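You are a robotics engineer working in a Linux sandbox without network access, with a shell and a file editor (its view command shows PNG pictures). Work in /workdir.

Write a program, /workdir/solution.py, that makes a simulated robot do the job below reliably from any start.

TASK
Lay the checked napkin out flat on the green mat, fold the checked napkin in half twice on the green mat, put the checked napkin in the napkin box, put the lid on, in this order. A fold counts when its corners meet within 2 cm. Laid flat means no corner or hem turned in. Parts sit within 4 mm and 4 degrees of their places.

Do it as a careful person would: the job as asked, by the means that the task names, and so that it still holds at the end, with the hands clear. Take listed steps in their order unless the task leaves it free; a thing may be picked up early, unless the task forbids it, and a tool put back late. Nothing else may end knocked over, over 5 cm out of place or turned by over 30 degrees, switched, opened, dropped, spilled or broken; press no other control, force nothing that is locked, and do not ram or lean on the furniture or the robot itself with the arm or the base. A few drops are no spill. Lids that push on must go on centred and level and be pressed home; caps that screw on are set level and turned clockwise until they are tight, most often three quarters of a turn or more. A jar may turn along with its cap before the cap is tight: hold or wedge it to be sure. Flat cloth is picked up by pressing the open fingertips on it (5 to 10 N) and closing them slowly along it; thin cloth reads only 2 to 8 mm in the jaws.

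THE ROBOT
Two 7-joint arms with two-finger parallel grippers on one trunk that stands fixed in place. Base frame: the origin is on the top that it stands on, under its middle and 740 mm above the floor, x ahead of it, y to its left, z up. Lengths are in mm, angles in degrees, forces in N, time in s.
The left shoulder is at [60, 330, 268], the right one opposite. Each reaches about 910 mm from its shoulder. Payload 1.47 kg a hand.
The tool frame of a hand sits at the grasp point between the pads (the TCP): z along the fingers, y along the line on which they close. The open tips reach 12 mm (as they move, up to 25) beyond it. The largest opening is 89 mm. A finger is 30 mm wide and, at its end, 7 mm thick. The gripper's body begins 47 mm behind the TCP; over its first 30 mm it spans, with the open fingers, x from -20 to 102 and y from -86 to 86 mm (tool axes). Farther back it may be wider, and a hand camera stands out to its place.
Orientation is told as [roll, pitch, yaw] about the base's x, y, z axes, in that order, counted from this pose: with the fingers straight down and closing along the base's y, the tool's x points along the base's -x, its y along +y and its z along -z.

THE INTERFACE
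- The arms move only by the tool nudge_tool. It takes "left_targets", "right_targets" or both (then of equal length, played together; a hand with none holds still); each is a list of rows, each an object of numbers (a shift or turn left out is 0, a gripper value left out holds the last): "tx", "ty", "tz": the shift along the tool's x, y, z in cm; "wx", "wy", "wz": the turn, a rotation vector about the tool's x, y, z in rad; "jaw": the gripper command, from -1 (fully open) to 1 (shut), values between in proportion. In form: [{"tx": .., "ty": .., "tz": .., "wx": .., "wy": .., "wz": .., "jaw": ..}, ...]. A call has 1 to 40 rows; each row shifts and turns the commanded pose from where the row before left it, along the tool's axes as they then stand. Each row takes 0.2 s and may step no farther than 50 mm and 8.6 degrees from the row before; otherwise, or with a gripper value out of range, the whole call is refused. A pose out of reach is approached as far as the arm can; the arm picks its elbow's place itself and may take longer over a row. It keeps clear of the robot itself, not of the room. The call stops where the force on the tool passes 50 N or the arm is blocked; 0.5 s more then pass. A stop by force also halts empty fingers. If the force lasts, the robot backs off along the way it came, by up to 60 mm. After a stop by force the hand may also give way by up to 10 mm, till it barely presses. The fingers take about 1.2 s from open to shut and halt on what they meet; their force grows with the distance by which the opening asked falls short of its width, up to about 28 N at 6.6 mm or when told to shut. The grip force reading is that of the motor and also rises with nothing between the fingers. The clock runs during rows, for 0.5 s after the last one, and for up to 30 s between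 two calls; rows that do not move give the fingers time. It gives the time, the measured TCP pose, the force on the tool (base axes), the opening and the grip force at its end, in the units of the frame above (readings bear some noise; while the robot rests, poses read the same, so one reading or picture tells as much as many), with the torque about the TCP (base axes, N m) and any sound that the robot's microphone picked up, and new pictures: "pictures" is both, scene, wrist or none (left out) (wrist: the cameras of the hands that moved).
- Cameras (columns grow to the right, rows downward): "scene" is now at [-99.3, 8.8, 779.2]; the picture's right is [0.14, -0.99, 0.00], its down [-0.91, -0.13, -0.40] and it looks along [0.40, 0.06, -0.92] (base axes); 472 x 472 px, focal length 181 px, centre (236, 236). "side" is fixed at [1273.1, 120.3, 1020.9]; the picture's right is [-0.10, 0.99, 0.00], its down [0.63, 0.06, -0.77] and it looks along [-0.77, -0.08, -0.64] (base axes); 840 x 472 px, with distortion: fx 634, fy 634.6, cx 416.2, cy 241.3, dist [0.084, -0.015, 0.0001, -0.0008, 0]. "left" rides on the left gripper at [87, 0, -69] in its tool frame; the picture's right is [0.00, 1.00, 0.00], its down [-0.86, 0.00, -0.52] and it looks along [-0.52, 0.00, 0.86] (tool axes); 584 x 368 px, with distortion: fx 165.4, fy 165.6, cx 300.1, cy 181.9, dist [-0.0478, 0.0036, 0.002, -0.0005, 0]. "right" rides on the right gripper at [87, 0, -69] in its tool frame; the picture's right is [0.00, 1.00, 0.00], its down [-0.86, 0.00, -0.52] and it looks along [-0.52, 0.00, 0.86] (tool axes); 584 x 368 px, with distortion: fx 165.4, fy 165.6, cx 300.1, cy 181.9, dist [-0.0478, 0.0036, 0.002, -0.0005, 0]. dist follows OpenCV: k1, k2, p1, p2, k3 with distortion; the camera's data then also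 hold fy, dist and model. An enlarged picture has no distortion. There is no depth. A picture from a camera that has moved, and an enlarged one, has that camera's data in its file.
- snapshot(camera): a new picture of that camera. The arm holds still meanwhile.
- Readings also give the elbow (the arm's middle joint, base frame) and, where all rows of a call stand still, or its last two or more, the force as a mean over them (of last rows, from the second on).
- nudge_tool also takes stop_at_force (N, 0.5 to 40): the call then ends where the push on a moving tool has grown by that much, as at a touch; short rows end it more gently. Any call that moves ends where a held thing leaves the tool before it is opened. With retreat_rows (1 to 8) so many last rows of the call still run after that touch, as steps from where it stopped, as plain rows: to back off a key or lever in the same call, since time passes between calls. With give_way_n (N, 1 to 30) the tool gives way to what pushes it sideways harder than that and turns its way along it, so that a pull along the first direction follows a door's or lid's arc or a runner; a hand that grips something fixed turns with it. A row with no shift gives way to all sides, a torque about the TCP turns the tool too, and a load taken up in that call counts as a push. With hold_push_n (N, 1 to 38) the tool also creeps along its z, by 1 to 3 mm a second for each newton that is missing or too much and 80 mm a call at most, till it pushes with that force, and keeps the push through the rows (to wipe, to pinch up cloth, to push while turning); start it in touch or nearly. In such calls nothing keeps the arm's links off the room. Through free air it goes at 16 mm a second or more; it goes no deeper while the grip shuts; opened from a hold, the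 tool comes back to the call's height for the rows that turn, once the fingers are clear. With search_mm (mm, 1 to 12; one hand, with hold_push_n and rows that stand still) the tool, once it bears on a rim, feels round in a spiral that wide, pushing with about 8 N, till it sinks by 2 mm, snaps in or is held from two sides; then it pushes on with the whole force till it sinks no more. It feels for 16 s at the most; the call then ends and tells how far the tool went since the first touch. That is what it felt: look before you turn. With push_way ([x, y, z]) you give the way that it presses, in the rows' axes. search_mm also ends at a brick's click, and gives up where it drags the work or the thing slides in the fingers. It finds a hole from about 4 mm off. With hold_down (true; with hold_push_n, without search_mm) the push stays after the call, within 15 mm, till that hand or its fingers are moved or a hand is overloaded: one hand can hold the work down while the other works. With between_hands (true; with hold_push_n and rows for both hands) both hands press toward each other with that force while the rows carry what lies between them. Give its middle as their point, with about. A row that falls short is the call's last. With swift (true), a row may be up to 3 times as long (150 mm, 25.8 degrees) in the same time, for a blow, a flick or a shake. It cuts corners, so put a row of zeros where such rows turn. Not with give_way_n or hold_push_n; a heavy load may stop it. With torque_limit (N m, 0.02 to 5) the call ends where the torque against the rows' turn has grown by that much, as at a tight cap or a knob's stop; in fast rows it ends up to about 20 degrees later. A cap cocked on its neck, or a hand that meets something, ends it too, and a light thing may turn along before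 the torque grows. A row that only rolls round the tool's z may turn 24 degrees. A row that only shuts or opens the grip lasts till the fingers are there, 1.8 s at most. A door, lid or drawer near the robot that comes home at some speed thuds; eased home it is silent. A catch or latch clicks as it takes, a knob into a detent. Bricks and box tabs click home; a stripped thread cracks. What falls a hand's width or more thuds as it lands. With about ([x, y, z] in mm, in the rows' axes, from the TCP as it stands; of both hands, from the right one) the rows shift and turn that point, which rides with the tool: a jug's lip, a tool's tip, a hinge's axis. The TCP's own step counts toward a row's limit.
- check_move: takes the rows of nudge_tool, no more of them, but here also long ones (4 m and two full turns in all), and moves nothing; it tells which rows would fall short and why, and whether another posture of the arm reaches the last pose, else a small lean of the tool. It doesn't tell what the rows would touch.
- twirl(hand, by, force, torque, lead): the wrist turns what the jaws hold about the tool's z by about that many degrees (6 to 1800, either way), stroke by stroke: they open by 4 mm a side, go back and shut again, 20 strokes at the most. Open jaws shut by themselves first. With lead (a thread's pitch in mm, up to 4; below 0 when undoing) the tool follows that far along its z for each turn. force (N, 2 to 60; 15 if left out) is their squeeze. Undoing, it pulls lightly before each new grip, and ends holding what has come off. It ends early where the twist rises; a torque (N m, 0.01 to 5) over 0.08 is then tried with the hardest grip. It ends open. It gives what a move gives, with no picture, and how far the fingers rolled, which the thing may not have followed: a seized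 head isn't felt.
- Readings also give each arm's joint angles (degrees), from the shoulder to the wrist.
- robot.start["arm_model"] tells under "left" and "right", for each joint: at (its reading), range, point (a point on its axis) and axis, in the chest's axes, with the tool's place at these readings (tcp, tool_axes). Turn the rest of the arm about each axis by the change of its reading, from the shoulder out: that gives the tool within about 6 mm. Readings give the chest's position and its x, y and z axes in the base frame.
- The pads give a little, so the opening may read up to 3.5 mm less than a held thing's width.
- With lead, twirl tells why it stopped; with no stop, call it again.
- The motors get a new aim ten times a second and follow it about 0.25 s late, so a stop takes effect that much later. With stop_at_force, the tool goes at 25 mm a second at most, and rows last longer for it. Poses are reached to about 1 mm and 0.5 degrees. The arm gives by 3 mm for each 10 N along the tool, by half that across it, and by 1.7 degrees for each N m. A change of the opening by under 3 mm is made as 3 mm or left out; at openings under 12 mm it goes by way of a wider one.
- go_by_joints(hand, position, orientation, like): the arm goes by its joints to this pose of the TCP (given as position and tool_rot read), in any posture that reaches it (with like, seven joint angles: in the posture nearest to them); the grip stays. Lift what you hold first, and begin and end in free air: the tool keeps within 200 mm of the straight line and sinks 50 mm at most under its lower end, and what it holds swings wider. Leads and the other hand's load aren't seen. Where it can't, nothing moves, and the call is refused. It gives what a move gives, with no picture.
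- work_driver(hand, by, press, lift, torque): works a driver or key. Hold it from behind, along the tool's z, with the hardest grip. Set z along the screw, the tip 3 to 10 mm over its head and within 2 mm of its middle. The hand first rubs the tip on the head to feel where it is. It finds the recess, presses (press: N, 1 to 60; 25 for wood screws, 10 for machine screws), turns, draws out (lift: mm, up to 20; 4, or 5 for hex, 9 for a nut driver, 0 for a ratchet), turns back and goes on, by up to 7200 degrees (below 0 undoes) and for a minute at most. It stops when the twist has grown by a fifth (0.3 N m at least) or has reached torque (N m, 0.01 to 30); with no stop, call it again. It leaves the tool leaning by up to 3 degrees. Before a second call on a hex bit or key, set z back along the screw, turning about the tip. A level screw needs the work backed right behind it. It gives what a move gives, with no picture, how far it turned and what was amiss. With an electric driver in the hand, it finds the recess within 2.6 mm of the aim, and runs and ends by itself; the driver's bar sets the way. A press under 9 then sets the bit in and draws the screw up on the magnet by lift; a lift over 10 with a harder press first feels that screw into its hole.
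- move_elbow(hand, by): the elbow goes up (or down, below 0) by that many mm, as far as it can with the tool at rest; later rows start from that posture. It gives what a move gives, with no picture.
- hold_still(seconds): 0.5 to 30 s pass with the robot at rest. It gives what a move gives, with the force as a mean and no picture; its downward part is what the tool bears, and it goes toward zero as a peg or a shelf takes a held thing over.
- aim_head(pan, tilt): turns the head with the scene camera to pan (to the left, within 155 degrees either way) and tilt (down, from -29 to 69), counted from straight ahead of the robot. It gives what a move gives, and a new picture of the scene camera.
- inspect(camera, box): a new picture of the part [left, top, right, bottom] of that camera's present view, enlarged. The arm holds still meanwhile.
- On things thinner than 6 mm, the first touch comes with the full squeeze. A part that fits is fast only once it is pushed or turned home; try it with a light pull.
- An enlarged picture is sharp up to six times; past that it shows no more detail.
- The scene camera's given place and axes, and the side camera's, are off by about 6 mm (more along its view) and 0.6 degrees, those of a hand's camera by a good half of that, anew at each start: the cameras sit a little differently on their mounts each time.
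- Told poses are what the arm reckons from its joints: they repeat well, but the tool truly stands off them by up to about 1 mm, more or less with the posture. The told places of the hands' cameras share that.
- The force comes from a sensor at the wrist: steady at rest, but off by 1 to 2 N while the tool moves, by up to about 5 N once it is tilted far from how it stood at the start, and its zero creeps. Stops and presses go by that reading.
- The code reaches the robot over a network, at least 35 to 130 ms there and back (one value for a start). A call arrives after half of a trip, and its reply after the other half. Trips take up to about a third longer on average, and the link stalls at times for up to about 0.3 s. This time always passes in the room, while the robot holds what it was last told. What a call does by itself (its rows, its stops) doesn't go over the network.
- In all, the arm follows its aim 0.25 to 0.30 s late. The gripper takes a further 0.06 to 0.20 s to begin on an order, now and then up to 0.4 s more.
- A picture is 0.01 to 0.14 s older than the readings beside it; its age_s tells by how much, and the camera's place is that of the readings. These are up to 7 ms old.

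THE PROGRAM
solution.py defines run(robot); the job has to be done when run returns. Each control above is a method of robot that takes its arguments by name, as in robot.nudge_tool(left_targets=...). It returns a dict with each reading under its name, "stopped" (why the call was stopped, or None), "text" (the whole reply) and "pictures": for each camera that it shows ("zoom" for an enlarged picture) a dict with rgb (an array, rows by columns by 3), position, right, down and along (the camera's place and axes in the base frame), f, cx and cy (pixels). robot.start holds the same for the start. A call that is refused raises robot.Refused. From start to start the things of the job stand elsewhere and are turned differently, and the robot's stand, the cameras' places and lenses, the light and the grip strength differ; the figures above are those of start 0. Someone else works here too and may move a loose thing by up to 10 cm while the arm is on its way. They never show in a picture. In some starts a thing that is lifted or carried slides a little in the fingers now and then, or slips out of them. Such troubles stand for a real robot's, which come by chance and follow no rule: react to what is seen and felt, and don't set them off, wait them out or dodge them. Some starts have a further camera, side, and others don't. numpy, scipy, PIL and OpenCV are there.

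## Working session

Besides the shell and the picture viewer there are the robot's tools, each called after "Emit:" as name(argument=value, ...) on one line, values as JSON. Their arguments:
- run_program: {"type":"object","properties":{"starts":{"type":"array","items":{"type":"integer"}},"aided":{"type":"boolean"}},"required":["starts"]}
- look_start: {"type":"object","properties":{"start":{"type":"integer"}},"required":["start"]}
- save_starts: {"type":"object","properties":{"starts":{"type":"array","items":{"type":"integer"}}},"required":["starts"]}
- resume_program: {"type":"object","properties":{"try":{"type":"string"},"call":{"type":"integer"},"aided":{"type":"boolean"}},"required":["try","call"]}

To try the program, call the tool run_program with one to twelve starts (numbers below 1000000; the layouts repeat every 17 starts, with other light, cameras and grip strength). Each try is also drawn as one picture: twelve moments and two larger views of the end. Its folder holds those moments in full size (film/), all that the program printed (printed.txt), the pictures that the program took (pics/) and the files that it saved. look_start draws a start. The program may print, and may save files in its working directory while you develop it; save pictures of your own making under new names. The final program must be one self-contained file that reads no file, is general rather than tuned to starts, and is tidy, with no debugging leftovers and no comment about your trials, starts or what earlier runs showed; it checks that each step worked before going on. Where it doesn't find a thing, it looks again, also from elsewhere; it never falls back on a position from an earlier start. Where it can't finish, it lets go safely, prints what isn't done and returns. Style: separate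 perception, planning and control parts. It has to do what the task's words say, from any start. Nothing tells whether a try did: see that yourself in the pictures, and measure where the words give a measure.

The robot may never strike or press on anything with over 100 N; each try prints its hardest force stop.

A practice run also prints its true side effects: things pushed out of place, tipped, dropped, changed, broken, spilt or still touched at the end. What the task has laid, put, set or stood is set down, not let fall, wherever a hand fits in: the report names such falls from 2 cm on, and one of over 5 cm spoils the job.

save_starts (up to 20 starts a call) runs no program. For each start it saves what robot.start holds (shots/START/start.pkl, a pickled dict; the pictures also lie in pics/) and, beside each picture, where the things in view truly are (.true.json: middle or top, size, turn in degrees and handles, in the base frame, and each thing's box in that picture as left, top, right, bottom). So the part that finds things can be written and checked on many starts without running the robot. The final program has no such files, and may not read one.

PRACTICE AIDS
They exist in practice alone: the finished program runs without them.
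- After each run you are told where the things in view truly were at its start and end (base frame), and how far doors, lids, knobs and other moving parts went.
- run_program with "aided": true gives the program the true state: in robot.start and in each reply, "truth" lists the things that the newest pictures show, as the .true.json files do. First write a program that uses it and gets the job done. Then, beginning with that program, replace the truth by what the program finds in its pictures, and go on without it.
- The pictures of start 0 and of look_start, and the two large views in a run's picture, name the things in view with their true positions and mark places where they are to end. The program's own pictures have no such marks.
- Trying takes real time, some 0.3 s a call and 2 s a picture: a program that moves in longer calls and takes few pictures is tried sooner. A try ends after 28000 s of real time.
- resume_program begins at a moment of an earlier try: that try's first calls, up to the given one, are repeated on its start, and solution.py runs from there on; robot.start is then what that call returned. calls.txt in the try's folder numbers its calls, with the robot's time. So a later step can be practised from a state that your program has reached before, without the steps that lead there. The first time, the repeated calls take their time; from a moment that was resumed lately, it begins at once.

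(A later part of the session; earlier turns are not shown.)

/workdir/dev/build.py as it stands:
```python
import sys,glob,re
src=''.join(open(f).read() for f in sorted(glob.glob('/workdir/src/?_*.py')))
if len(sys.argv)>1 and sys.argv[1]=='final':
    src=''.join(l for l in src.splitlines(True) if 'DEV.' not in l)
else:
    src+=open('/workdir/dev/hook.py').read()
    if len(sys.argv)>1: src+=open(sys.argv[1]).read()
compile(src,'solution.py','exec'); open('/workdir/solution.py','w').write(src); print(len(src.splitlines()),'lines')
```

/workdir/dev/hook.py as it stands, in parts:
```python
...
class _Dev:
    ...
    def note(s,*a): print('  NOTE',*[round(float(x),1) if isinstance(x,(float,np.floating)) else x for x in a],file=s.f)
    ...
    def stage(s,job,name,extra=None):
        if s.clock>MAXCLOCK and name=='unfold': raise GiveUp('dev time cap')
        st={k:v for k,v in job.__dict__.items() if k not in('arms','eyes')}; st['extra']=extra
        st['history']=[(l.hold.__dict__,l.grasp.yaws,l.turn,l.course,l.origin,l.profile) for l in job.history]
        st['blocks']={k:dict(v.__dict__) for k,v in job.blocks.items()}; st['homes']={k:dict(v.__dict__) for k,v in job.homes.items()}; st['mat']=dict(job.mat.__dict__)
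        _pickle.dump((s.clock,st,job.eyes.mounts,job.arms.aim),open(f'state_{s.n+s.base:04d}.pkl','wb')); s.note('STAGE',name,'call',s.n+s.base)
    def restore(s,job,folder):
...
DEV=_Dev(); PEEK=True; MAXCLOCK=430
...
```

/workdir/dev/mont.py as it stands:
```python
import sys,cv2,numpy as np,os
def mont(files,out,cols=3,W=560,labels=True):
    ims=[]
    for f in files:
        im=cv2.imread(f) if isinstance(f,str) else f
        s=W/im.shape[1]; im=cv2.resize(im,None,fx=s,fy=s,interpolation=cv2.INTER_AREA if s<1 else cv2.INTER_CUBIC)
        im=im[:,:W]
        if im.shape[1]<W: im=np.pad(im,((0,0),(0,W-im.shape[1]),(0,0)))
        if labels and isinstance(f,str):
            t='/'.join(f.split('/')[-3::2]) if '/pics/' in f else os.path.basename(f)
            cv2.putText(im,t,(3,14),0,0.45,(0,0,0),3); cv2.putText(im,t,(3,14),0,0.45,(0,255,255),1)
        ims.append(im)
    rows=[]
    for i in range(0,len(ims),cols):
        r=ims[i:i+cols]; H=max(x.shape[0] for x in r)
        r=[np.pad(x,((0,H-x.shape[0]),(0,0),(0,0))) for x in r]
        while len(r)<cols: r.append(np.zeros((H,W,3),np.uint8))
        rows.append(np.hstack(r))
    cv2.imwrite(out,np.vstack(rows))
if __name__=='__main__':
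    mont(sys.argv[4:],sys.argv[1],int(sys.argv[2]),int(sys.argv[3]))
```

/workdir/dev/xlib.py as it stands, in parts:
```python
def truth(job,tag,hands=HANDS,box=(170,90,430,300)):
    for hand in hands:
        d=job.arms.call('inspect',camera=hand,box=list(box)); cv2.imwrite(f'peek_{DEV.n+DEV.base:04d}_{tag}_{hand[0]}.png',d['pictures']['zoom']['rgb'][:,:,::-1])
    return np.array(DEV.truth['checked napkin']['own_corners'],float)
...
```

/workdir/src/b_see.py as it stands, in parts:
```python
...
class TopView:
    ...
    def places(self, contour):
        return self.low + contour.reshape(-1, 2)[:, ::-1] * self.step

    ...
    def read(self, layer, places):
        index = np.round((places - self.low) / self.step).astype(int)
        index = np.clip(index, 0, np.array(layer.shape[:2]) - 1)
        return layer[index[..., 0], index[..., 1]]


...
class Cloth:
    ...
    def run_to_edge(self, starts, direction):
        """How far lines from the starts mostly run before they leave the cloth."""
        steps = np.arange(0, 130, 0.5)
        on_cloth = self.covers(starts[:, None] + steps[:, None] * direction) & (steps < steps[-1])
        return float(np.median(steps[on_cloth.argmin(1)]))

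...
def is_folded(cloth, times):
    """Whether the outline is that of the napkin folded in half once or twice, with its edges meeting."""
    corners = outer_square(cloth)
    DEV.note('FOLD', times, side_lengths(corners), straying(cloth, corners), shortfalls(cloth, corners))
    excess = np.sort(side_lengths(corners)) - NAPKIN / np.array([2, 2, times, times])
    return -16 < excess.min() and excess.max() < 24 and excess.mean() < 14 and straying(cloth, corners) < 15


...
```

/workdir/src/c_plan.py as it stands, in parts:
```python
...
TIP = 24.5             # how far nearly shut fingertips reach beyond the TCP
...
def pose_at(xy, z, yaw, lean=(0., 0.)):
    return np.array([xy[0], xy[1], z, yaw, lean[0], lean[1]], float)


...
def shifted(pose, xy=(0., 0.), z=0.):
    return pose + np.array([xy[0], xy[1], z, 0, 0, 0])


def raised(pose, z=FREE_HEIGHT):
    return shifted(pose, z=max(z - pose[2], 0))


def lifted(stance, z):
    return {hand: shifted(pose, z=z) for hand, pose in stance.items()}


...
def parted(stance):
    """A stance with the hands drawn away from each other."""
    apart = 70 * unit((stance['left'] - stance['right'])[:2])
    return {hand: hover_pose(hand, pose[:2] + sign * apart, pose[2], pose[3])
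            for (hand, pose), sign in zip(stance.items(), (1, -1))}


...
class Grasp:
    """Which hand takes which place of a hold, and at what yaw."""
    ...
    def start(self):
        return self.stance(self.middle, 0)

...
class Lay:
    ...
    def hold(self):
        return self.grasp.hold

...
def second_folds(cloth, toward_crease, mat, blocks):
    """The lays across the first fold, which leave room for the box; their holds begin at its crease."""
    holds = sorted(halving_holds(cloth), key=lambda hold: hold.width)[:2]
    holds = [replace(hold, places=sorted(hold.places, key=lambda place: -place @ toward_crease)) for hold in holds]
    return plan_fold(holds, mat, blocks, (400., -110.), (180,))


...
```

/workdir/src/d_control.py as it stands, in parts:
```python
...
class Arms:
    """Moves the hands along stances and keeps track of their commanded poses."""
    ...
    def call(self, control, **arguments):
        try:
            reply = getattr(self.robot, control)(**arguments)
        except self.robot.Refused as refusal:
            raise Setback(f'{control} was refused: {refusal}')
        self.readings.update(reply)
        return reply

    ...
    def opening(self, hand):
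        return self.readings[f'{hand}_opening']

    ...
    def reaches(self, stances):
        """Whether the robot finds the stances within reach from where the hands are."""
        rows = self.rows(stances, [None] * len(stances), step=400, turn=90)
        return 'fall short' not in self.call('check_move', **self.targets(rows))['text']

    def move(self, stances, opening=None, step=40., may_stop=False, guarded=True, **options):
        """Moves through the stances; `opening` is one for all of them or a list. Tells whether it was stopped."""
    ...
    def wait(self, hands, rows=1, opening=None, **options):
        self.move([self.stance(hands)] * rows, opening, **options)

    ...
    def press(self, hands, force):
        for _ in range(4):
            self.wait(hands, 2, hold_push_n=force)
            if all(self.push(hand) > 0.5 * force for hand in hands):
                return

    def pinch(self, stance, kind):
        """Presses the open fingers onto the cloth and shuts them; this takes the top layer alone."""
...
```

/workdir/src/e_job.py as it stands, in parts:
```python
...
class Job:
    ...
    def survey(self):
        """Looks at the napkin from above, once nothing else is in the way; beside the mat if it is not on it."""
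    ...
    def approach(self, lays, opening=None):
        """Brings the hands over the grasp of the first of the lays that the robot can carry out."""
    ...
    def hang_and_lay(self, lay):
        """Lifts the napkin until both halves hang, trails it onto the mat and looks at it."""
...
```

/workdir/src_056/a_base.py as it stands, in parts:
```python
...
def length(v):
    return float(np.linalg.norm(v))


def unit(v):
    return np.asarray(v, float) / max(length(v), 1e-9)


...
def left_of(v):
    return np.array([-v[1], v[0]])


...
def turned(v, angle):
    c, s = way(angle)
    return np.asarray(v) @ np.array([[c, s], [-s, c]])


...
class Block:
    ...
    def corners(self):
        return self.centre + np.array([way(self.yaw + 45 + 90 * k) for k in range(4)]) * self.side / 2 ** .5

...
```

```bash
cd /workdir; sed -n '/----- folding/,/----- packing/p' src_033/e_job.py; sed -n '/^def plan_fold/,/^def plan_packing/p' src_033/c_plan.py; grep -E "NOTE (REL|RESULT|INFO|plan)" runs/033_start2/log.txt | cut -c1-150
```

```text
    # ----- folding --------------------------------------------------------------------

    def lower_corners(self, lay, guesses, leeway):
        """The corners of the half that lies on the mat, each seen by the hand that will come down on it."""
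        corners = []
        for hand, guess, other in zip(lay.grasp.yaws, guesses, guesses[::-1]):
            cloth = self.cloth_within(hand, guess - 95, guess + 95, least=0.02)
            corner = cloth and cloth.corner_near(guess, lay.course, normal_toward(lay.course, other - guess), leeway)
            DEV.note('lower', hand, corner, 'guess', guess)
            if corner is None or length(corner - guess) > 2 * leeway:
                raise Setback('a lower corner is not to be seen')
            corners.append(corner)
        return corners

    def fold_over(self, lay, weights):
        """With the edge in hand, trails the free half onto the mat and lays the edge onto its corners."""
        self.arms.move(lay.lift(), step=35)
        self.arms.wait(HANDS, 4)
        self.arms.move(lay.stances(), step=18)
        run, height = lay.profile[-1]
        planned = lay.grasp.stance(lay.origin, 0, lay.turn, lay.hold.width)
        lower = self.lower_corners(lay, [pose[:2] for pose in planned.values()], leeway=45)
        aimed = aim_at_corners(lay, lower, weights)
        run = (lay.origin + run * lay.course - aimed.origin) @ aimed.course
        self.arms.move(replace(aimed, profile=[(0.5 * run + 6, 0.55 * height), (16, 18)]).stances(), step=15)
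        aimed = aim_at_corners(lay, self.lower_corners(lay, lower, leeway=20), weights)
        self.arms.move(replace(aimed, profile=[(4, 8), (0, 4)]).stances(), step=8)
        DEV.note('landed', aimed.origin, aimed.course)
        DEV.peek(self.arms, 'landed')
        self.arms.let_fall_outward(HANDS, aimed.course)
        DEV.peek(self.arms, 'released')
        self.arms.sweep(flattening_grasp(aimed), 66)
        DEV.peek(self.arms, 'swept')
        return self.survey()

    def fold_once(self, cloth):
        """Gives the folded napkin and the way from its hems to its crease."""
        lay = self.approach(first_folds(cloth, self.mat))
        self.arms.pinch(lay.grasp)
        cloth = self.fold_over(lay, weights=(0.5, 0.5))
        DEV.stage(self, 'folded once', lay.course)
        if not is_folded(cloth, 1):
            raise Setback('the first fold is askew')
        return cloth, lay.course

    def fold_again(self, cloth, toward_crease):
        """Folds the other way, aiming at the corner on the side where all four corners are to meet."""
        lay = self.approach(second_folds(cloth, self.mat), BITE + 10)
        self.arms.scoop(lay.grasp, thickness=1.6)
        weights = [0.8 if (place - lay.grasp.middle) @ toward_crease < 0 else 0.2 for place in lay.hold.places]
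        cloth = self.fold_over(lay, weights)
        DEV.stage(self, 'folded twice', lay.course)
        if not is_folded(cloth, 2):
            raise Setback('the second fold is askew')
        return cloth, lay.course

    # ----- packing --------------------------------------------------------------------
def plan_fold(holds, mat, courses, hanging):
    """Lifts a hold and trails the napkin's free half onto the mat; the origin is where its hem comes to lie."""
    profile = [(-70, hanging + 22), (-60, hanging + 2), (0, hanging - 18), (90, hanging - 42), (200, hanging - 147)]
    options = []
    for rank, hold in enumerate(holds):
        for grasp, course, dx, dy in itertools.product(grasps_for(hold), courses, (0, -30, 30), (0, 45, -45, 80)):
            turn = wrap(course - heading(hold.inward))
            middle = work_centre(mat) + [dx, dy]
            outline = np.array([[1, 1], [1, -1], [-1.4, 1], [-1.4, -1]]) * [NAPKIN / 4, hold.width / 2]
            if mat.margin(middle + turned(outline, course)) > 18:
                cost = 8 * rank + 0.1 * length([dx, dy]) + 0.1 * abs(turn) + abs(wrap(course, 90))
                options.append((cost, Lay(grasp, turn, way(course), middle - NAPKIN / 4 * way(course), profile)))
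    return feasible(options, lambda lay: lay.stances() + [
        lay.grasp.stance(lay.origin + run * lay.course, 0, lay.turn) for run in (-10, 60)])


def first_folds(cloth, mat):
    short = shortfalls(cloth, outer_square(cloth))
    holds = edge_holds(cloth, SHALLOW)
    holds = [holds[k] for k in np.argsort(short + np.roll(short, -1))]
    return plan_fold(holds, mat, (90, -90, 80, 100, -80, -100), NAPKIN - BITE)


def second_folds(cloth, mat):
    holds = [hold for hold in edge_holds(cloth, BITE, NARROW_GAP) if hold.width < 0.7 * NAPKIN]
    return plan_fold(holds, mat, (0, 180, 15, -15, 165, -165), NAPKIN - BITE)


def aim_at_corners(lay, lower, weights):
    """The lay with its origin where the hands bring the held edge onto the lower corners, and its course squared."""
    along = lower[1] - lower[0]
    skew = np.clip(wrap(heading(normal_toward(along, lay.course)) - heading(lay.course)), -8, 8) * 2 * min(weights)
    course = turned(lay.course, skew)
    half = normal_toward(course, along) * lay.hold.width / 2
    origin = np.average([lower[0] + half, lower[1] - half], 0, weights) + (BITE - 1) * course
    return replace(lay, turn=lay.turn + skew, course=course, origin=origin)


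def flattening_grasp(lay):
    """Where the inner fingers pin the top layer of a fold while the outer ones sweep its edge out."""
    stance = lay.grasp.stance(lay.origin + 32 * lay.course, 0, lay.turn)
    hold = replace(lay.hold, places=[pose[:2] for pose in stance.values()], inward=lay.course)
    return Grasp(hold, {hand: pose[3] for hand, pose in stance.items()})


def plan_packing(cloth, toward_crease, box):
  NOTE plan middle w160 lr t3 c90 -235
  NOTE REL before [[-154, -73, 5], [-151, -63, 2], [157, -77, 4], [161, -66, 7]]
  NOTE REL pinched [[-152, -66, 2], [-139, -65, 4], [149, -67, 4], [143, -63, 5]]
  NOTE REL tent [[-143, -65, 2], [-131, -62, 4], [142, -61, 4], [136, -58, 5]]
  NOTE REL open [[-142, -65, 3], [-129, -63, 6], [142, -60, 3], [136, -56, 6]]
  NOTE REL regrip [[-118, -77, 5], [-103, -88, 1], [124, -72, 3], [119, -68, 6]]
  NOTE REL hang [[-242, 67, 38], [-251, 72, 58], [-252, 63, 37], [-261, 65, 55]]
  NOTE REL landed [[-141, 77, 1], [-108, 99, 10], [-143, 80, 4], [-138, 79, 9]]
  NOTE REL end [[-143, 76, 1], [-113, 95, 13], [-146, 78, 4], [-141, 76, 10]]
  NOTE RESULT f2 [5, 8, 9, 34, 37, 38] top 25.0
```

```bash
cd /workdir; cat > dev/x42.py <<'E'

def variant():
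    L=open('/workdir/dev/variants.txt').read().split(); open('/workdir/dev/variants.txt','w').write(' '.join(L[1:])); DEV.note('INFO variant',L[0]); return L[0]
def corners_now(): return np.array(DEV.truth['checked napkin']['own_corners'],float)
def leaned(p,e,b):
    r=np.radians(b); return pose_at(p[:2]+TIP*np.sin(r)*e,p[2]-TIP*(1-np.cos(r)),p[3],b*left_of(e))
class LeanGrasp(Grasp):
    leans=(0.,0.)
    def stance(self,middle,height,turn=0.,gap=None):
        S=Grasp.stance(self,middle,height,turn,gap); d=turned(unit(self.hold.places[0]-self.hold.places[1]),turn)
        return {h:leaned(shifted(p,z=15*np.sin(np.radians(max(self.leans)))),s*d,b) for (h,p),s,b in zip(S.items(),(1,-1),self.leans)}
def shot(a,h,tag,box=(170,110,430,290)):
    z=a.call('inspect',camera=h,box=list(box)); cv2.imwrite(f'peek_{DEV.n+DEV.base:04d}_{tag}_{h[0]}.png',z['pictures']['zoom']['rgb'][:,:,::-1])
def fold2(job,cloth,toward,V):
    a=job.arms; K=dict(out=4,H=55,alpha=10,along=100,beta=20,tips=11,op=34,probe=0,l2=7,deep=0); K.update({k:float(v) for k,v in (w.split('=') for w in V)}); globals().update(K)
    lay=job.approach(second_folds(cloth,toward,job.mat,job.blocks)); g=lay.grasp; M,P=g.yaws; m0,p0=g.start[M],g.start[P]
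    d=unit(m0[:2]-p0[:2]); m0=shifted(m0,out*d)
    DEV.corners(job,lay,'before')
    if probe:
        for gap in (110,100,90,80,70):
            for l in (0,3,6,9,12,15,20):
                if a.reaches([{M:leaned(shifted(m0,z=60),d,l),P:leaned(pose_at(m0[:2]-gap*d,m0[2]+60,p0[3]),-d,l)}]): break
            DEV.note('INFO probe',gap,l)
    a.pinch({M:m0},'middle')
    if deep:
        a.move([{M:shifted(m0,z=45)}],step=15); a.wait([M],3,34)
        a.move([{M:shifted(m0,z=deep)}],step=10); a.wait([M],opening=0,may_stop=True)
    DEV.note('INFO M',a.opening(M))
    dh=np.sqrt(along**2-(H-tips)**2); p1=pose_at(m0[:2]-dh*d,TIP+tips,p0[3])
    mH=leaned(shifted(m0,z=H),d,alpha); pL=leaned(p1,-d,beta)
    a.move([{M:mH,P:shifted(pL,-15*d,55)}],step=15,guarded=False); a.wait([P],1,op,guarded=False)
    a.move([{P:pL}],step=12,guarded=False)
    shot(a,P,'ridge'); DEV.corners(job,lay,'tent')
    for wider in (None,18,26):
        if wider: a.wait([P],3,wider,guarded=False)
        a.wait([P],opening=0,may_stop=True,guarded=False); DEV.note('INFO straddle',a.opening(P))
        if a.opening(P)<6: break
    g2=LeanGrasp(replace(g.hold,places=[m0[:2],m0[:2]-(along-2)*d]),g.yaws); g2.leans=(l2,l2); lay=replace(lay,grasp=g2)
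    _move=a.move; a.move=lambda *x,**k:_move(*x,**{**k,'guarded':False})
    a.move([lifted(g2.start,H)],step=12)
    DEV.note('INFO openings',[a.opening(h) for h in g.yaws])
    DEV.corners(job,lay,'pinched')
    cloth=job.hang_and_lay(lay)
    DEV.corners(job,lay,'end'); DEV.stage(job,'folded twice',lay.course); is_folded(cloth,2)
    return cloth,lay.course
def experiment(robot):
    V=variant().split(','); job=Job(robot); DEV.restore(job,V[0]); job.clutter=[]
    cloth=job.survey()
    fold2(job,cloth,job.extra,V[1:])
E
python3 dev/build.py dev/x42.py; echo "039_start8,probe=1" > dev/variants.txt; cat dev/many.sh
```

```text
1970 lines
#!/bin/bash
cd /workdir; date; F=""
for r in "$@"; do d=$(ls -d runs/$r*); echo "== $d"; grep -E -A12 "NOTE EXC" $d/log.txt | tail -4; grep -E "NOTE (REL|PROBE|RESULT|SETB|squee|FOLD|PACK|flat|INFO)|^    ! .*(fall short|stopped)" $d/log.txt | sed 's/  NOTE //; s/, /,/g; s/REL //' | cut -c1-150; F="$F $(ls -tr $d/top_* $d/peek_* | grep -E "${PICK:-.}" | tail -${COLS:-5})"; done
python3 dev/mont.py v/m.png ${COLS:-5} ${TILE:-380} $F
```

Emit:
resume_program(try="039_start8", call=159, aided=true)

```text
start 8: the program ran to its end; ended at 312 s after 33 calls; force stops 0; side effects: none; picture: runs/058_start8/film.png
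truly, at the start (base frame, mm): checked napkin middle [383.0, -50.0, 22.0], its own corners [[463.0, -90.0, 1.0], [407.0, 15.0, 1.0], [423.0, -12.0, 23.0], [300.0, -149.0, 12.0]], 18% lying open; green mat top [315.0, -50.0, 0.0], turned 90.0 degrees; napkin box top [309.0, 169.0, 4.0], turned -151.0 degrees; napkin box middle [309.0, 169.0, 20.0], turned -151.0 degrees; bow lid middle [294.0, -331.0, 22.0], turned 148.0 degrees
truly, at the end (base frame, mm): checked napkin middle [415.0, -125.0, 10.0], its own corners [[467.0, -56.0, 4.0], [423.0, -143.0, 1.0], [548.0, -177.0, 6.0], [499.0, -84.0, 1.0]], 30% lying open; green mat top [315.0, -50.0, 0.0], turned 90.0 degrees; napkin box top [312.0, 380.0, 4.0], turned -180.0 degrees; napkin box middle [312.0, 380.0, 20.0], turned -180.0 degrees; bow lid middle [312.0, -384.0, 22.0], turned -179.0 degrees
```

```bash
cd /workdir; grep -E "NOTE (INFO|REL|RES|FOLD|SETB|EXC)|^    ! [^e]" runs/058_start8/log.txt | cut -c1-170 | uniq | tail -40;  python3 dev/mont.py v/m.png 4 380 runs/058_start8/peek* runs/058_start8/top_02*
```

```text
  NOTE INFO variant 039_start8,probe=1
  NOTE REL before [[-156, 73, 1], [-155, 75, 1], [159, 79, 4], [160, 80, 3]]
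  NOTE INFO probe 110 0
  NOTE INFO probe 100 0
  NOTE INFO probe 90 0
  NOTE INFO probe 80 0
    ! left hand would fall short: row 1 (row 1: the arm would meet the other arm; short by 11.0 mm and 0.0 degrees; no clear posture reaches the last pose from here; it d
  NOTE INFO probe 70 3
  NOTE INFO M 1.7
  NOTE REL tent [[-139, 50, 2], [-149, 52, 1], [144, 48, 5], [157, 47, 6]]
  NOTE INFO straddle 2.1
  NOTE INFO openings [1.7, 2.1]
  NOTE REL pinched [[-103, 86, 1], [-146, 70, 1], [138, 65, 6], [158, 63, 6]]
  NOTE REL hang [[227, 53, 47], [193, -12, 1], [244, 20, 20], [276, -45, -39]]
  NOTE REL landed [[131, 67, 3], [106, -28, 1], [169, 46, 1], [235, -35, 5]]
  NOTE REL end [[132, 66, 4], [106, -28, 1], [169, 45, 1], [235, -36, 6]]
  NOTE RESULT [43, 96, 98, 105, 130, 146] top 36.0
  NOTE FOLD 2 [201.3 135.8 256.8 155.7] 22.9 [19.9  9.9 32.  30.7]
```

View /workdir/v/m.png

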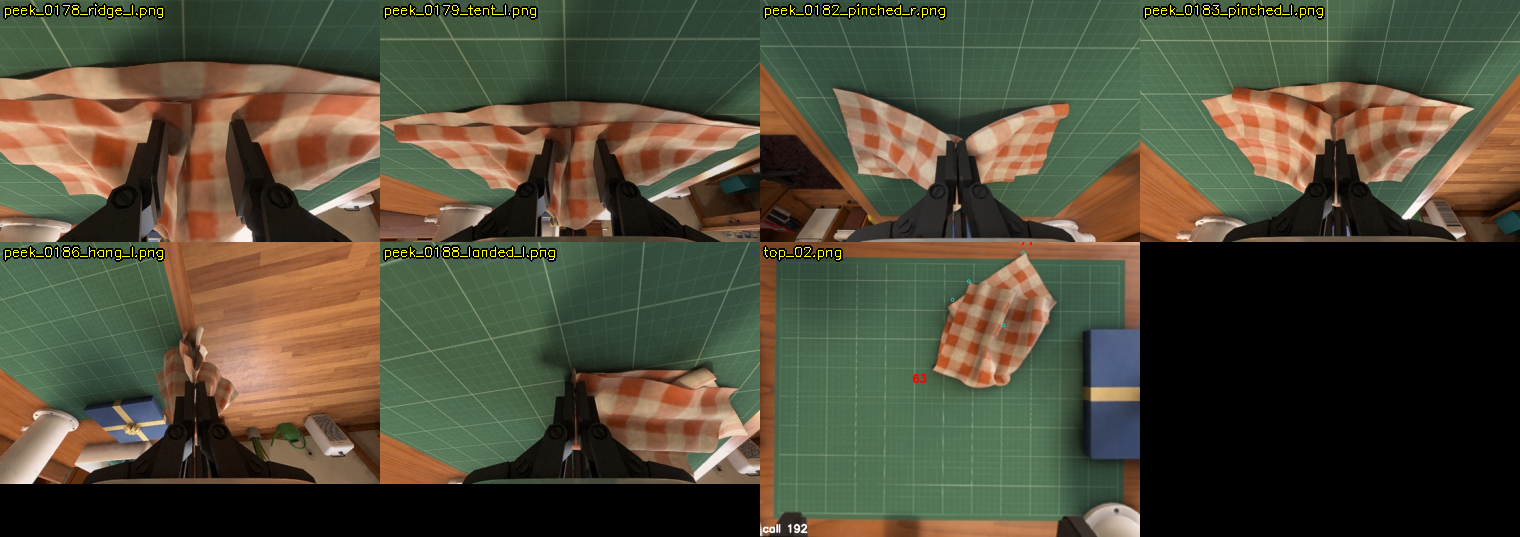

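```bash
cd /workdir; grep -E "^\[(17[5-9]|18[0-9])" runs/058_start8/log.txt | grep nudge | cut -c1-250; python3 - <<'E'
s=open('dev/x42.py').read()
s=s.replace("def experiment(robot):",'''def fold2s(job,cloth,toward,V):
    a=job.arms; K=dict(out=0,H=55,bite=12,op=30,up=35,regrip=0,inw=22,tips=18,op2=26,lean=0,gap=0); K.update({k:float(v) for k,v in (w.split('=') for w in V)}); globals().update(K)
    lay=job.approach(second_folds(cloth,toward,job.mat,job.blocks)); g=lay.grasp; M,P=g.yaws; m0,p0=g.start[M],g.start[P]
    _move=a.move; a.move=lambda *x,**k:_move(*x,**{**k,'guarded':False})
    d=unit(m0[:2]-p0[:2]); m0=shifted(m0,out*d)
    edge=cloth.run_to_edge(p0[:2]+np.arange(-20,21,4)[:,None]*left_of(d),-d); E=p0[:2]-edge*d
    DEV.corners(job,lay,'before')
    a.pinch({M:m0},'middle'); DEV.note('INFO M',a.opening(M),'edge',edge)
    p1=pose_at(E+(bite-15)*d,TIP,p0[3])
    a.move([{M:shifted(m0,z=H),P:shifted(p1,z=30)}],step=15); shot(a,P,'ridge'); DEV.corners(job,lay,'tent')
    pl=leaned(shifted(p1,z=15*np.sin(np.radians(lean))),-d,lean)
    a.move([{P:shifted(pl,z=2.5)}],op,step=14); a.press([P],5); shot(a,P,'down')
    a.wait([P],opening=0,hold_push_n=5); DEV.note('INFO P',a.opening(P))
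    L=length(m0[:2]-p1[:2])
    a.move([{M:shifted(m0,z=max(up,40)),P:shifted(p1,z=up)}],step=10); DEV.note('INFO P',a.opening(P)); shot(a,P,'up'); DEV.corners(job,lay,'tent')
    if regrip:
        a.wait([P],2,op2); p1=shifted(p1,inw*d); a.move([{P:shifted(p1,z=tips)}],step=10); shot(a,P,'open')
        for wider in (None,18,26):
            if wider: a.wait([P],3,wider)
            a.wait([P],opening=0,may_stop=True); DEV.note('INFO straddle',a.opening(P))
            if a.opening(P)<6: break
    lay=replace(lay,grasp=Grasp(replace(g.hold,places=[m0[:2],p1[:2]+gap*d]),g.yaws))
    a.move([lifted(lay.grasp.start,55)],step=12)
    DEV.note('INFO openings',[a.opening(h) for h in g.yaws])
    DEV.corners(job,lay,'pinched')
    cloth=job.hang_and_lay(lay)
    DEV.corners(job,lay,'end'); DEV.stage(job,'folded twice',lay.course); is_folded(cloth,2)
    return cloth,lay.course
def experiment(robot):''').replace("    fold2(job,cloth,job.extra,V[1:])","    dict(a=fold2,s=fold2s)[V[1]](job,cloth,job.extra,V[2:])")
open('dev/x42.py','w').write(s)
E
python3 dev/build.py dev/x42.py; echo "039_start8,a,deep=20,alpha=0,beta=10,l2=0,out=0,H=45,tips=10 039_start8,s,regrip=0" > dev/variants.txt
```

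```text
[175 43s c288.6] nudge 3  l:[356.7  47.8  88.8] [  0.  -20.2 -89.9] F[0.6, -0.2, -0.9] M[-0.02, 0.1, -0.03] o30.4 g0 j[45, 43, 93] r:[356.1 -70.4  78.9] [ 0.3 -9.9 89.9] F[0.5, -0.2, -0.4] M[0.03, 0.07, 0.01] o1.7 g28 j[139, 14, 117]
[176 48s c289.9] nudge 1  l:[356.6  47.6  88.7] [  0.  -20.2 -89.9] F[0.7, -0.3, -0.8] M[-0.01, 0.11, -0.04] o34.4 g0 j[45, 43, 93]
[177 57s c291.5] nudge 5  l:[357.1  32.   33.9] [  0.  -20.2 -89.9] F[0.8, -0.1, -0.7] M[-0.02, 0.13, -0.05] o34.4 g0 j[44, 36, 97]
[180 69s c293.9] nudge 1  l:[356.8  32.2  34. ] [  0.1 -20.2 -90. ] F[0.5, -0.3, -0.2] M[0.01, 0.12, -0.05] o2.1 g28 j[44, 36, 97]
[181 76s c295.4] nudge 4  l:[356.9  35.4  81.3] [ -0.1  -6.7 -89.8] F[0.5, -0.3, -0.5] M[0.03, 0.09, -0.03] o2.1 g28 j[32, 7, 127] r:[356.3 -68.3  81.3] [-0.2 -7.  90.1] F[0.7, -0.3, -0.4] M[0.04, 0.12, 0.03] o1.7 g28 j[140, 8, 122]
[184 104s c299.0] nudge 14  l:[565.1 -90.6 202.9] [  -0.2   -6.9 -101.6] F[0.6, -0.2, -0.3] M[0.01, 0.09, -0.01] o2.1 g28 j[26, -11, 123] r:[ 545.2 -193.   204.1] [ 0.  -7.1 78.6] F[0.7, 0.0, -0.6] M[-0.01, 0.1, 0.02] o1.7 g28 j[127, 16, 104]
[185 110s c300.2] nudge 3  l:[564.8 -90.9 203.1] [  -0.2   -7.  -101.6] F[0.5, -0.3, -0.7] M[0.03, 0.09, -0.01] o2.1 g28 j[26, -11, 123] r:[ 545.3 -193.1  204.2] [-0.1 -7.1 78.6] F[0.6, 0.0, -0.4] M[-0.02, 0.1, 0.03] o1.7 g28 j[127, 16, 104]
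[187 152s c305.7] nudge 24  l:[348.9 -47.7  32.2] [   0.    -7.  -101.7] F[1.2, -0.2, 2.4] M[0.04, 0.04, -0.02] o2.1 g28 j[30, -11, 136] r:[ 327.6 -147.8   30.1] [-0.1 -7.1 78.6] F[1.0, -0.1, 0.6] M[0.02, 0.1, 0.03] o1.7 g28 j[136, 7, 127]
[189 164s c307.8] nudge 7  l:[334.5 -44.4  62.8] [   0.    -6.9 -101.2] F[0.6, -0.3, -0.5] M[0.03, 0.1, -0.03] o27.5 g0 j[34, -6, 134] r:[ 313.8 -144.6   62.8] [-0.2 -7.1 78.7] F[0.9, -0.3, -0.3] M[0.04, 0.14, 0.02] o27.5 g0 j[143, -11, 142]
1998 lines
```

Emit:
resume_program(try="039_start8", call=159, aided=true)

```text
start 8: the program ran to its end; ended at 326 s after 29 calls; force stops 0; side effects: none; picture: runs/059_start8/film.png
truly, at the start (base frame, mm): checked napkin middle [383.0, -50.0, 22.0], its own corners [[463.0, -90.0, 1.0], [407.0, 15.0, 1.0], [423.0, -12.0, 23.0], [300.0, -149.0, 12.0]], 18% lying open; green mat top [315.0, -50.0, 0.0], turned 90.0 degrees; napkin box top [309.0, 169.0, 4.0], turned -151.0 degrees; napkin box middle [309.0, 169.0, 20.0], turned -151.0 degrees; bow lid middle [294.0, -331.0, 22.0], turned 148.0 degrees
truly, at the end (base frame, mm): checked napkin middle [397.0, -85.0, 4.0], its own corners [[471.0, -16.0, 5.0], [485.0, -24.0, 3.0], [487.0, -19.0, 6.0], [472.0, -20.0, 7.0]], 26% lying open; green mat top [315.0, -50.0, 0.0], turned 90.0 degrees; napkin box top [312.0, 380.0, 4.0], turned -180.0 degrees; napkin box middle [312.0, 380.0, 20.0], turned -180.0 degrees; bow lid middle [312.0, -384.0, 22.0], turned -179.0 degrees
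, line 1472, in view_from
    self.arms.travel({hand: pose})
    ~~~~~~~~~~~~~~~~^^^^^^^^^^^^^^
  File "solution.py", line 1337, in travel
    self.move(stances, [None] + [opening] * (len(stances) - 1), step=49)
    ~~~~~~~~~^^^^^^^^^^^^^^^^^^^^^^^^^^^^^^^^^^^^^^^^^^^^^^^^^^^^^^^^^^^
  File "solution.py", line 1960, in <lambda>
    _move=a.move; a.move=lambda *x,**k:_move(*x,**{**k,'guarded':False})
                                       ~~~~~^^^^^^^^^^^^^^^^^^^^^^^^^^^^
  File "solution.py", line 1314, in move
    raise Setback(stopped)
<run_path>.Setback: the left hand fell short of its aim
```

Emit:
resume_program(try="039_start8", call=159, aided=true)

```text
start 8: the program ran to its end; ended at 299 s after 23 calls; force stops 0; side effects: gift napkin is still touched; picture: runs/060_start8/film.png
truly, at the start (base frame, mm): checked napkin middle [383.0, -50.0, 22.0], its own corners [[463.0, -90.0, 1.0], [407.0, 15.0, 1.0], [423.0, -12.0, 23.0], [300.0, -149.0, 12.0]], 18% lying open; green mat top [315.0, -50.0, 0.0], turned 90.0 degrees; napkin box top [309.0, 169.0, 4.0], turned -151.0 degrees; napkin box middle [309.0, 169.0, 20.0], turned -151.0 degrees; bow lid middle [294.0, -331.0, 22.0], turned 148.0 degrees
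truly, at the end (base frame, mm): checked napkin middle [484.0, -150.0, 64.0], its own corners [[416.0, -94.0, 1.0], [407.0, -184.0, 1.0], [550.0, -111.0, 5.0], [510.0, -85.0, 1.0]], 17% lying open; green mat top [315.0, -50.0, 0.0], turned 90.0 degrees; napkin box top [312.0, 380.0, 4.0], turned -180.0 degrees; napkin box middle [312.0, 380.0, 20.0], turned -180.0 degrees; bow lid middle [312.0, -384.0, 22.0], turned -179.0 degrees
^^^^^^^^^^^^
  File "solution.py", line 1992, in fold2s
    cloth=job.hang_and_lay(lay)
  File "solution.py", line 1683, in hang_and_lay
    self.arms.move(lay.lift(), step=25)
    ~~~~~~~~~~~~~~^^^^^^^^^^^^^^^^^^^^^
  File "solution.py", line 1970, in <lambda>
    _move=a.move; a.move=lambda *x,**k:_move(*x,**{**k,'guarded':False})
                                       ~~~~~^^^^^^^^^^^^^^^^^^^^^^^^^^^^
  File "solution.py", line 1314, in move
    raise Setback(stopped)
<run_path>.Setback: stopped in row 11 (left hand): the held thing left the tool; the commanded pose is now the measured one
```

```bash
cd /workdir; PICK="ridge|down|up_|open|pinched_l|hang|landed|top_02" COLS=5 dev/many.sh 059 060; python3 dev/mont.py v/m.png 4 380 $(ls -tr runs/059*/{peek,top_02}* runs/060*/{peek,top_02}* | grep -E "ridge|down|up_|open|pinched_l|hang|landed|top_02")
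```

```text
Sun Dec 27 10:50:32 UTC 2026
== runs/059_start8
  File "solution.py", line 1689, in hang_and_lay
    return self.survey()
           ~~~~~~~~~~~^^
  File "solution.py", line 1515, in survey
INFO variant 039_start8,a,deep=20,alpha=0,beta=10,l2=0,out=0,H=45,tips=10
before [[-156,73,1],[-155,75,1],[159,79,4],[160,80,3]]
INFO M 2.3
tent [[-141,51,2],[-143,55,1],[143,52,4],[150,54,3]]
INFO straddle 3.6
INFO openings [2.3,2.7]
pinched [[-107,89,2],[-117,89,1],[109,85,3],[118,87,3]]
hang [[229,92,52],[240,92,39],[249,89,51],[251,93,39]]
landed [[129,105,6],[145,101,3],[130,103,7],[146,107,7]]
== runs/060_start8
  File "solution.py", line 1683, in hang_and_lay
    self.arms.move(lay.lift(), step=25)
    ~~~~~~~~~~~~~~^^^^^^^^^^^^^^^^^^^^^
  File "solution.py", line 1970, in <lambda>
INFO variant 039_start8,s,regrip=0
before [[-156,73,1],[-155,75,1],[159,79,4],[160,80,3]]
INFO M 1.7 edge 23.0
tent [[-145,54,1],[-144,58,1],[147,47,4],[152,49,3]]
INFO P 0.8
INFO P 0.8
tent [[-133,66,1],[-143,58,1],[132,64,1],[149,51,2]]
INFO openings [1.7,0.8]
pinched [[-122,64,1],[-141,46,1],[121,62,1],[147,37,6]]
    ! stopped in row 11 (left hand): the held thing left the tool; the commanded pose is now the measured onels: cannot access 'runs/059*/top_02*': No such file or directory
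ls: cannot access 'runs/060*/top_02*': No such file or directory
```

View /workdir/v/m.png

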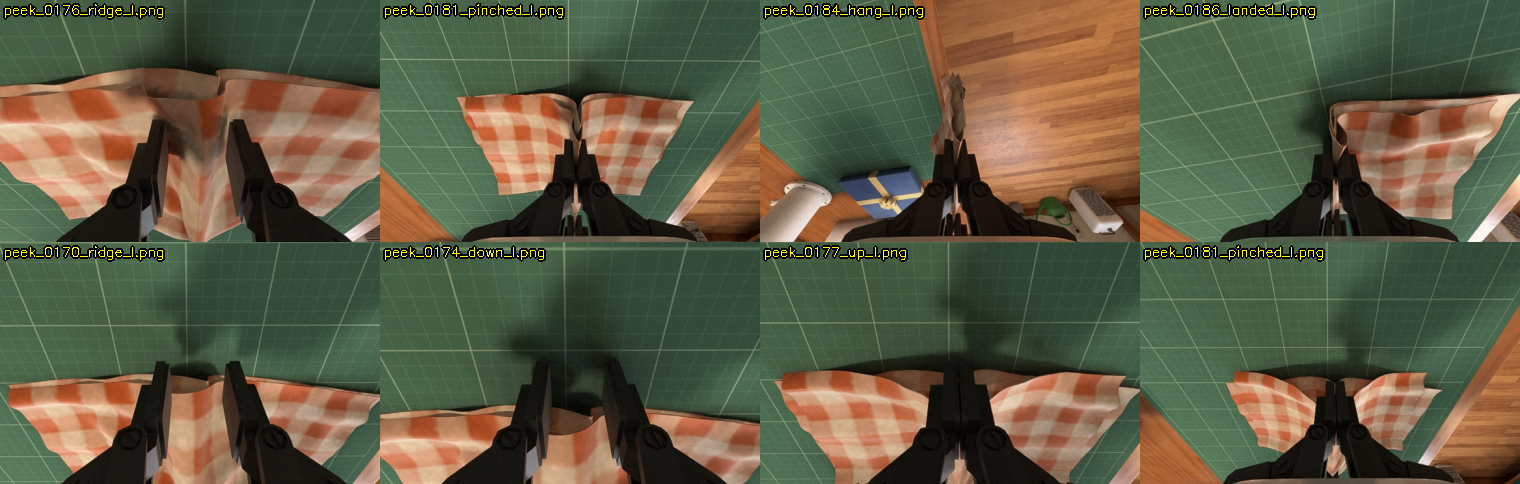

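```bash
cd /workdir; grep -E "^\[18[6-9]|^    ! [^e]" runs/059_start8/log.txt | cut -c1-280; python3 - <<'E'
s=open('dev/x42.py').read()
s=s.replace("probe=0,l2=7,deep=0)","probe=0,l2=0,deep=20,H2=0,far=0,op2=18,sink=8)").replace("out=4,H=55,alpha=10,along=100,beta=20,tips=11,op=34","out=0,H=45,alpha=0,along=100,beta=10,tips=10,op=34")
s=s.replace("""    a.move([lifted(g2.start,H)],step=12)
""","""    a.move([lifted(g2.start,H2 or H)],step=12)
    if far:
        shot(a,P,'first'); DEV.corners(job,lay,'tent')
        a.wait([P],2,op2); a.move([a.stance([P],-far*d,-sink)],step=14); shot(a,P,'open')
        a.wait([P],opening=0,may_stop=True); DEV.note('INFO regrip',a.opening(P))
        g2=LeanGrasp(replace(g.hold,places=[m0[:2],m0[:2]-(along-2+far)*d]),g.yaws); lay=replace(lay,grasp=g2)
        a.move([lifted(g2.start,H2 or H)],step=12)
""")
s=s.replace("def experiment(robot):","""_lfo=Arms.let_fall_outward
def lfo(self,hands,inward):
    _lfo(self,hands,inward); self.move([parted({h:raised(p) for h,p in self.aim.items()})])
Arms.let_fall_outward=lfo
def experiment(robot):""")
open('dev/x42.py','w').write(s)
E
python3 dev/build.py dev/x42.py; echo "039_start8,a,along=82,tips=18,op=30,beta=12,l2=3 039_start8,a,along=82,tips=18,op=30,beta=12,l2=3,H2=70,far=42,sink=14" > dev/variants.txt
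```

```text
[186 201s c319.2] inspe  {'camera': 'left', 'box': [110, 50, 490, 310]}
[187 213s c321.3] nudge 7  l:[332.9 -41.1  57.5] [  -0.3   -0.2 -101.3] F[1.7, 16.3, -4.3] M[-1.14, 0.12, -0.29] o27.9 g0 j[49, -26, 151] r:[ 311.  -147.9   57.3] [ 0.4 -0.4 78.5] F[-1.1, -17.3, 3.9] M[1.68, -0.1, 0.05] o28.3 g0 j[133, -19, 151]
[188 218s c325.7] nudge 18  l:[298.1 470.9 272.4] [  -1.     0.1 -179.9] F[0.5, -0.7, -0.5] M[0.09, 0.08, -0.02] o88.8 g0 j[-3, -3, -28] r:[289.3  15.  364.9] [   2.7   11.8 -179. ] F[0.8, -0.5, -0.2] M[0.06, 0.1, 0.02] o88.8 g0 j[144, -24, 74]
2008 lines
```

Emit:
resume_program(try="039_start8", call=159, aided=true)

```text
start 8: the program ran to its end; ended at 315 s after 26 calls; force stops 0; side effects: gift napkin is still touched; picture: runs/061_start8/film.png
truly, at the start (base frame, mm): checked napkin middle [383.0, -50.0, 22.0], its own corners [[463.0, -90.0, 1.0], [407.0, 15.0, 1.0], [423.0, -12.0, 23.0], [300.0, -149.0, 12.0]], 18% lying open; green mat top [315.0, -50.0, 0.0], turned 90.0 degrees; napkin box top [309.0, 169.0, 4.0], turned -151.0 degrees; napkin box middle [309.0, 169.0, 20.0], turned -151.0 degrees; bow lid middle [294.0, -331.0, 22.0], turned 148.0 degrees
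truly, at the end (base frame, mm): checked napkin middle [559.0, -119.0, 118.0], its own corners [[558.0, -57.0, 45.0], [561.0, -50.0, 36.0], [580.0, -51.0, 35.0], [577.0, -54.0, 46.0]], 6% lying open; green mat top [315.0, -50.0, 0.0], turned 90.0 degrees; napkin box top [312.0, 380.0, 4.0], turned -180.0 degrees; napkin box middle [312.0, 380.0, 20.0], turned -180.0 degrees; bow lid middle [312.0, -384.0, 22.0], turned -179.0 degrees
b.extra,V[2:])
    ~~~~~~~~~~~~~~~~~~~~~~~~~~~~^^^^^^^^^^^^^^^^^^^^^^^^^^^
  File "solution.py", line 1970, in fold2
    cloth=job.hang_and_lay(lay)
  File "solution.py", line 1686, in hang_and_lay
    self.arms.move(lay.stances(), step=15)
    ~~~~~~~~~~~~~~^^^^^^^^^^^^^^^^^^^^^^^^
  File "solution.py", line 1960, in <lambda>
    _move=a.move; a.move=lambda *x,**k:_move(*x,**{**k,'guarded':False})
                                       ~~~~~^^^^^^^^^^^^^^^^^^^^^^^^^^^^
  File "solution.py", line 1314, in move
    raise Setback(stopped)
<run_path>.Setback: the right hand fell short of its aim
```

Emit:
resume_program(try="039_start8", call=159, aided=true)

```text
start 8: the program ran to its end; ended at 330 s after 39 calls; force stops 0; side effects: none; picture: runs/062_start8/film.png
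truly, at the start (base frame, mm): checked napkin middle [383.0, -50.0, 22.0], its own corners [[463.0, -90.0, 1.0], [407.0, 15.0, 1.0], [423.0, -12.0, 23.0], [300.0, -149.0, 12.0]], 18% lying open; green mat top [315.0, -50.0, 0.0], turned 90.0 degrees; napkin box top [309.0, 169.0, 4.0], turned -151.0 degrees; napkin box middle [309.0, 169.0, 20.0], turned -151.0 degrees; bow lid middle [294.0, -331.0, 22.0], turned 148.0 degrees
truly, at the end (base frame, mm): checked napkin middle [408.0, -133.0, 8.0], its own corners [[490.0, -72.0, 11.0], [462.0, -142.0, 1.0], [516.0, -135.0, 12.0], [489.0, -68.0, 13.0]], 29% lying open; green mat top [315.0, -50.0, 0.0], turned 90.0 degrees; napkin box top [312.0, 380.0, 4.0], turned -180.0 degrees; napkin box middle [312.0, 380.0, 20.0], turned -180.0 degrees; bow lid middle [312.0, -384.0, 22.0], turned -179.0 degrees
```

```bash
cd /workdir; PICK="ridge|first|open|pinched_l|hang|landed|top_02" COLS=5 dev/many.sh 061 062; python3 dev/mont.py v/m.png 4 380 $(ls -tr runs/061*/{peek,top_02}* runs/062*/{peek,top_02}* | grep -E "ridge|first|open|pinched_l|hang|landed|top_02")
```

```text
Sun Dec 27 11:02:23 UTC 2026
== runs/061_start8
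  File "solution.py", line 1686, in hang_and_lay
    self.arms.move(lay.stances(), step=15)
    ~~~~~~~~~~~~~~^^^^^^^^^^^^^^^^^^^^^^^^
  File "solution.py", line 1960, in <lambda>
INFO variant 039_start8,a,along=82,tips=18,op=30,beta=12,l2=3
before [[-156,74,1],[-155,76,1],[159,78,4],[160,79,3]]
INFO M 2.3
tent [[-135,53,2],[-138,58,1],[140,46,4],[147,48,4]]
INFO straddle 2.7
INFO openings [2.3,2.7]
pinched [[-115,88,2],[-122,91,1],[113,85,4],[121,87,3]]
hang [[228,82,44],[230,88,35],[244,87,46],[246,91,34]]
== runs/062_start8
INFO variant 039_start8,a,along=82,tips=18,op=30,beta=12,l2=3,H2=70,far=42,sink=14
before [[-156,73,1],[-155,75,1],[159,79,4],[160,80,3]]
INFO M 2.3
tent [[-138,48,2],[-140,52,1],[139,43,4],[144,45,3]]
INFO straddle 2.7
tent [[-95,87,2],[-109,87,1],[96,82,4],[105,84,3]]
INFO regrip 2.1
INFO openings [2.1,2.1]
pinched [[-91,64,2],[-105,65,1],[91,61,4],[100,63,3]]
hang [[224,51,29],[204,-8,1],[240,50,31],[244,-1,1]]
landed [[158,56,11],[145,-19,1],[158,60,12],[197,-2,11]]
end [[158,55,11],[144,-19,1],[156,59,13],[196,-1,12]]
RESULT [5,56,68,72,76,80] top 46.0
FOLD 2 [173.7 180.7 213.3 163.7] 39.1 [14.6  6.3 52.6  5. ]ls: cannot access 'runs/061*/top_02*': No such file or directory
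```

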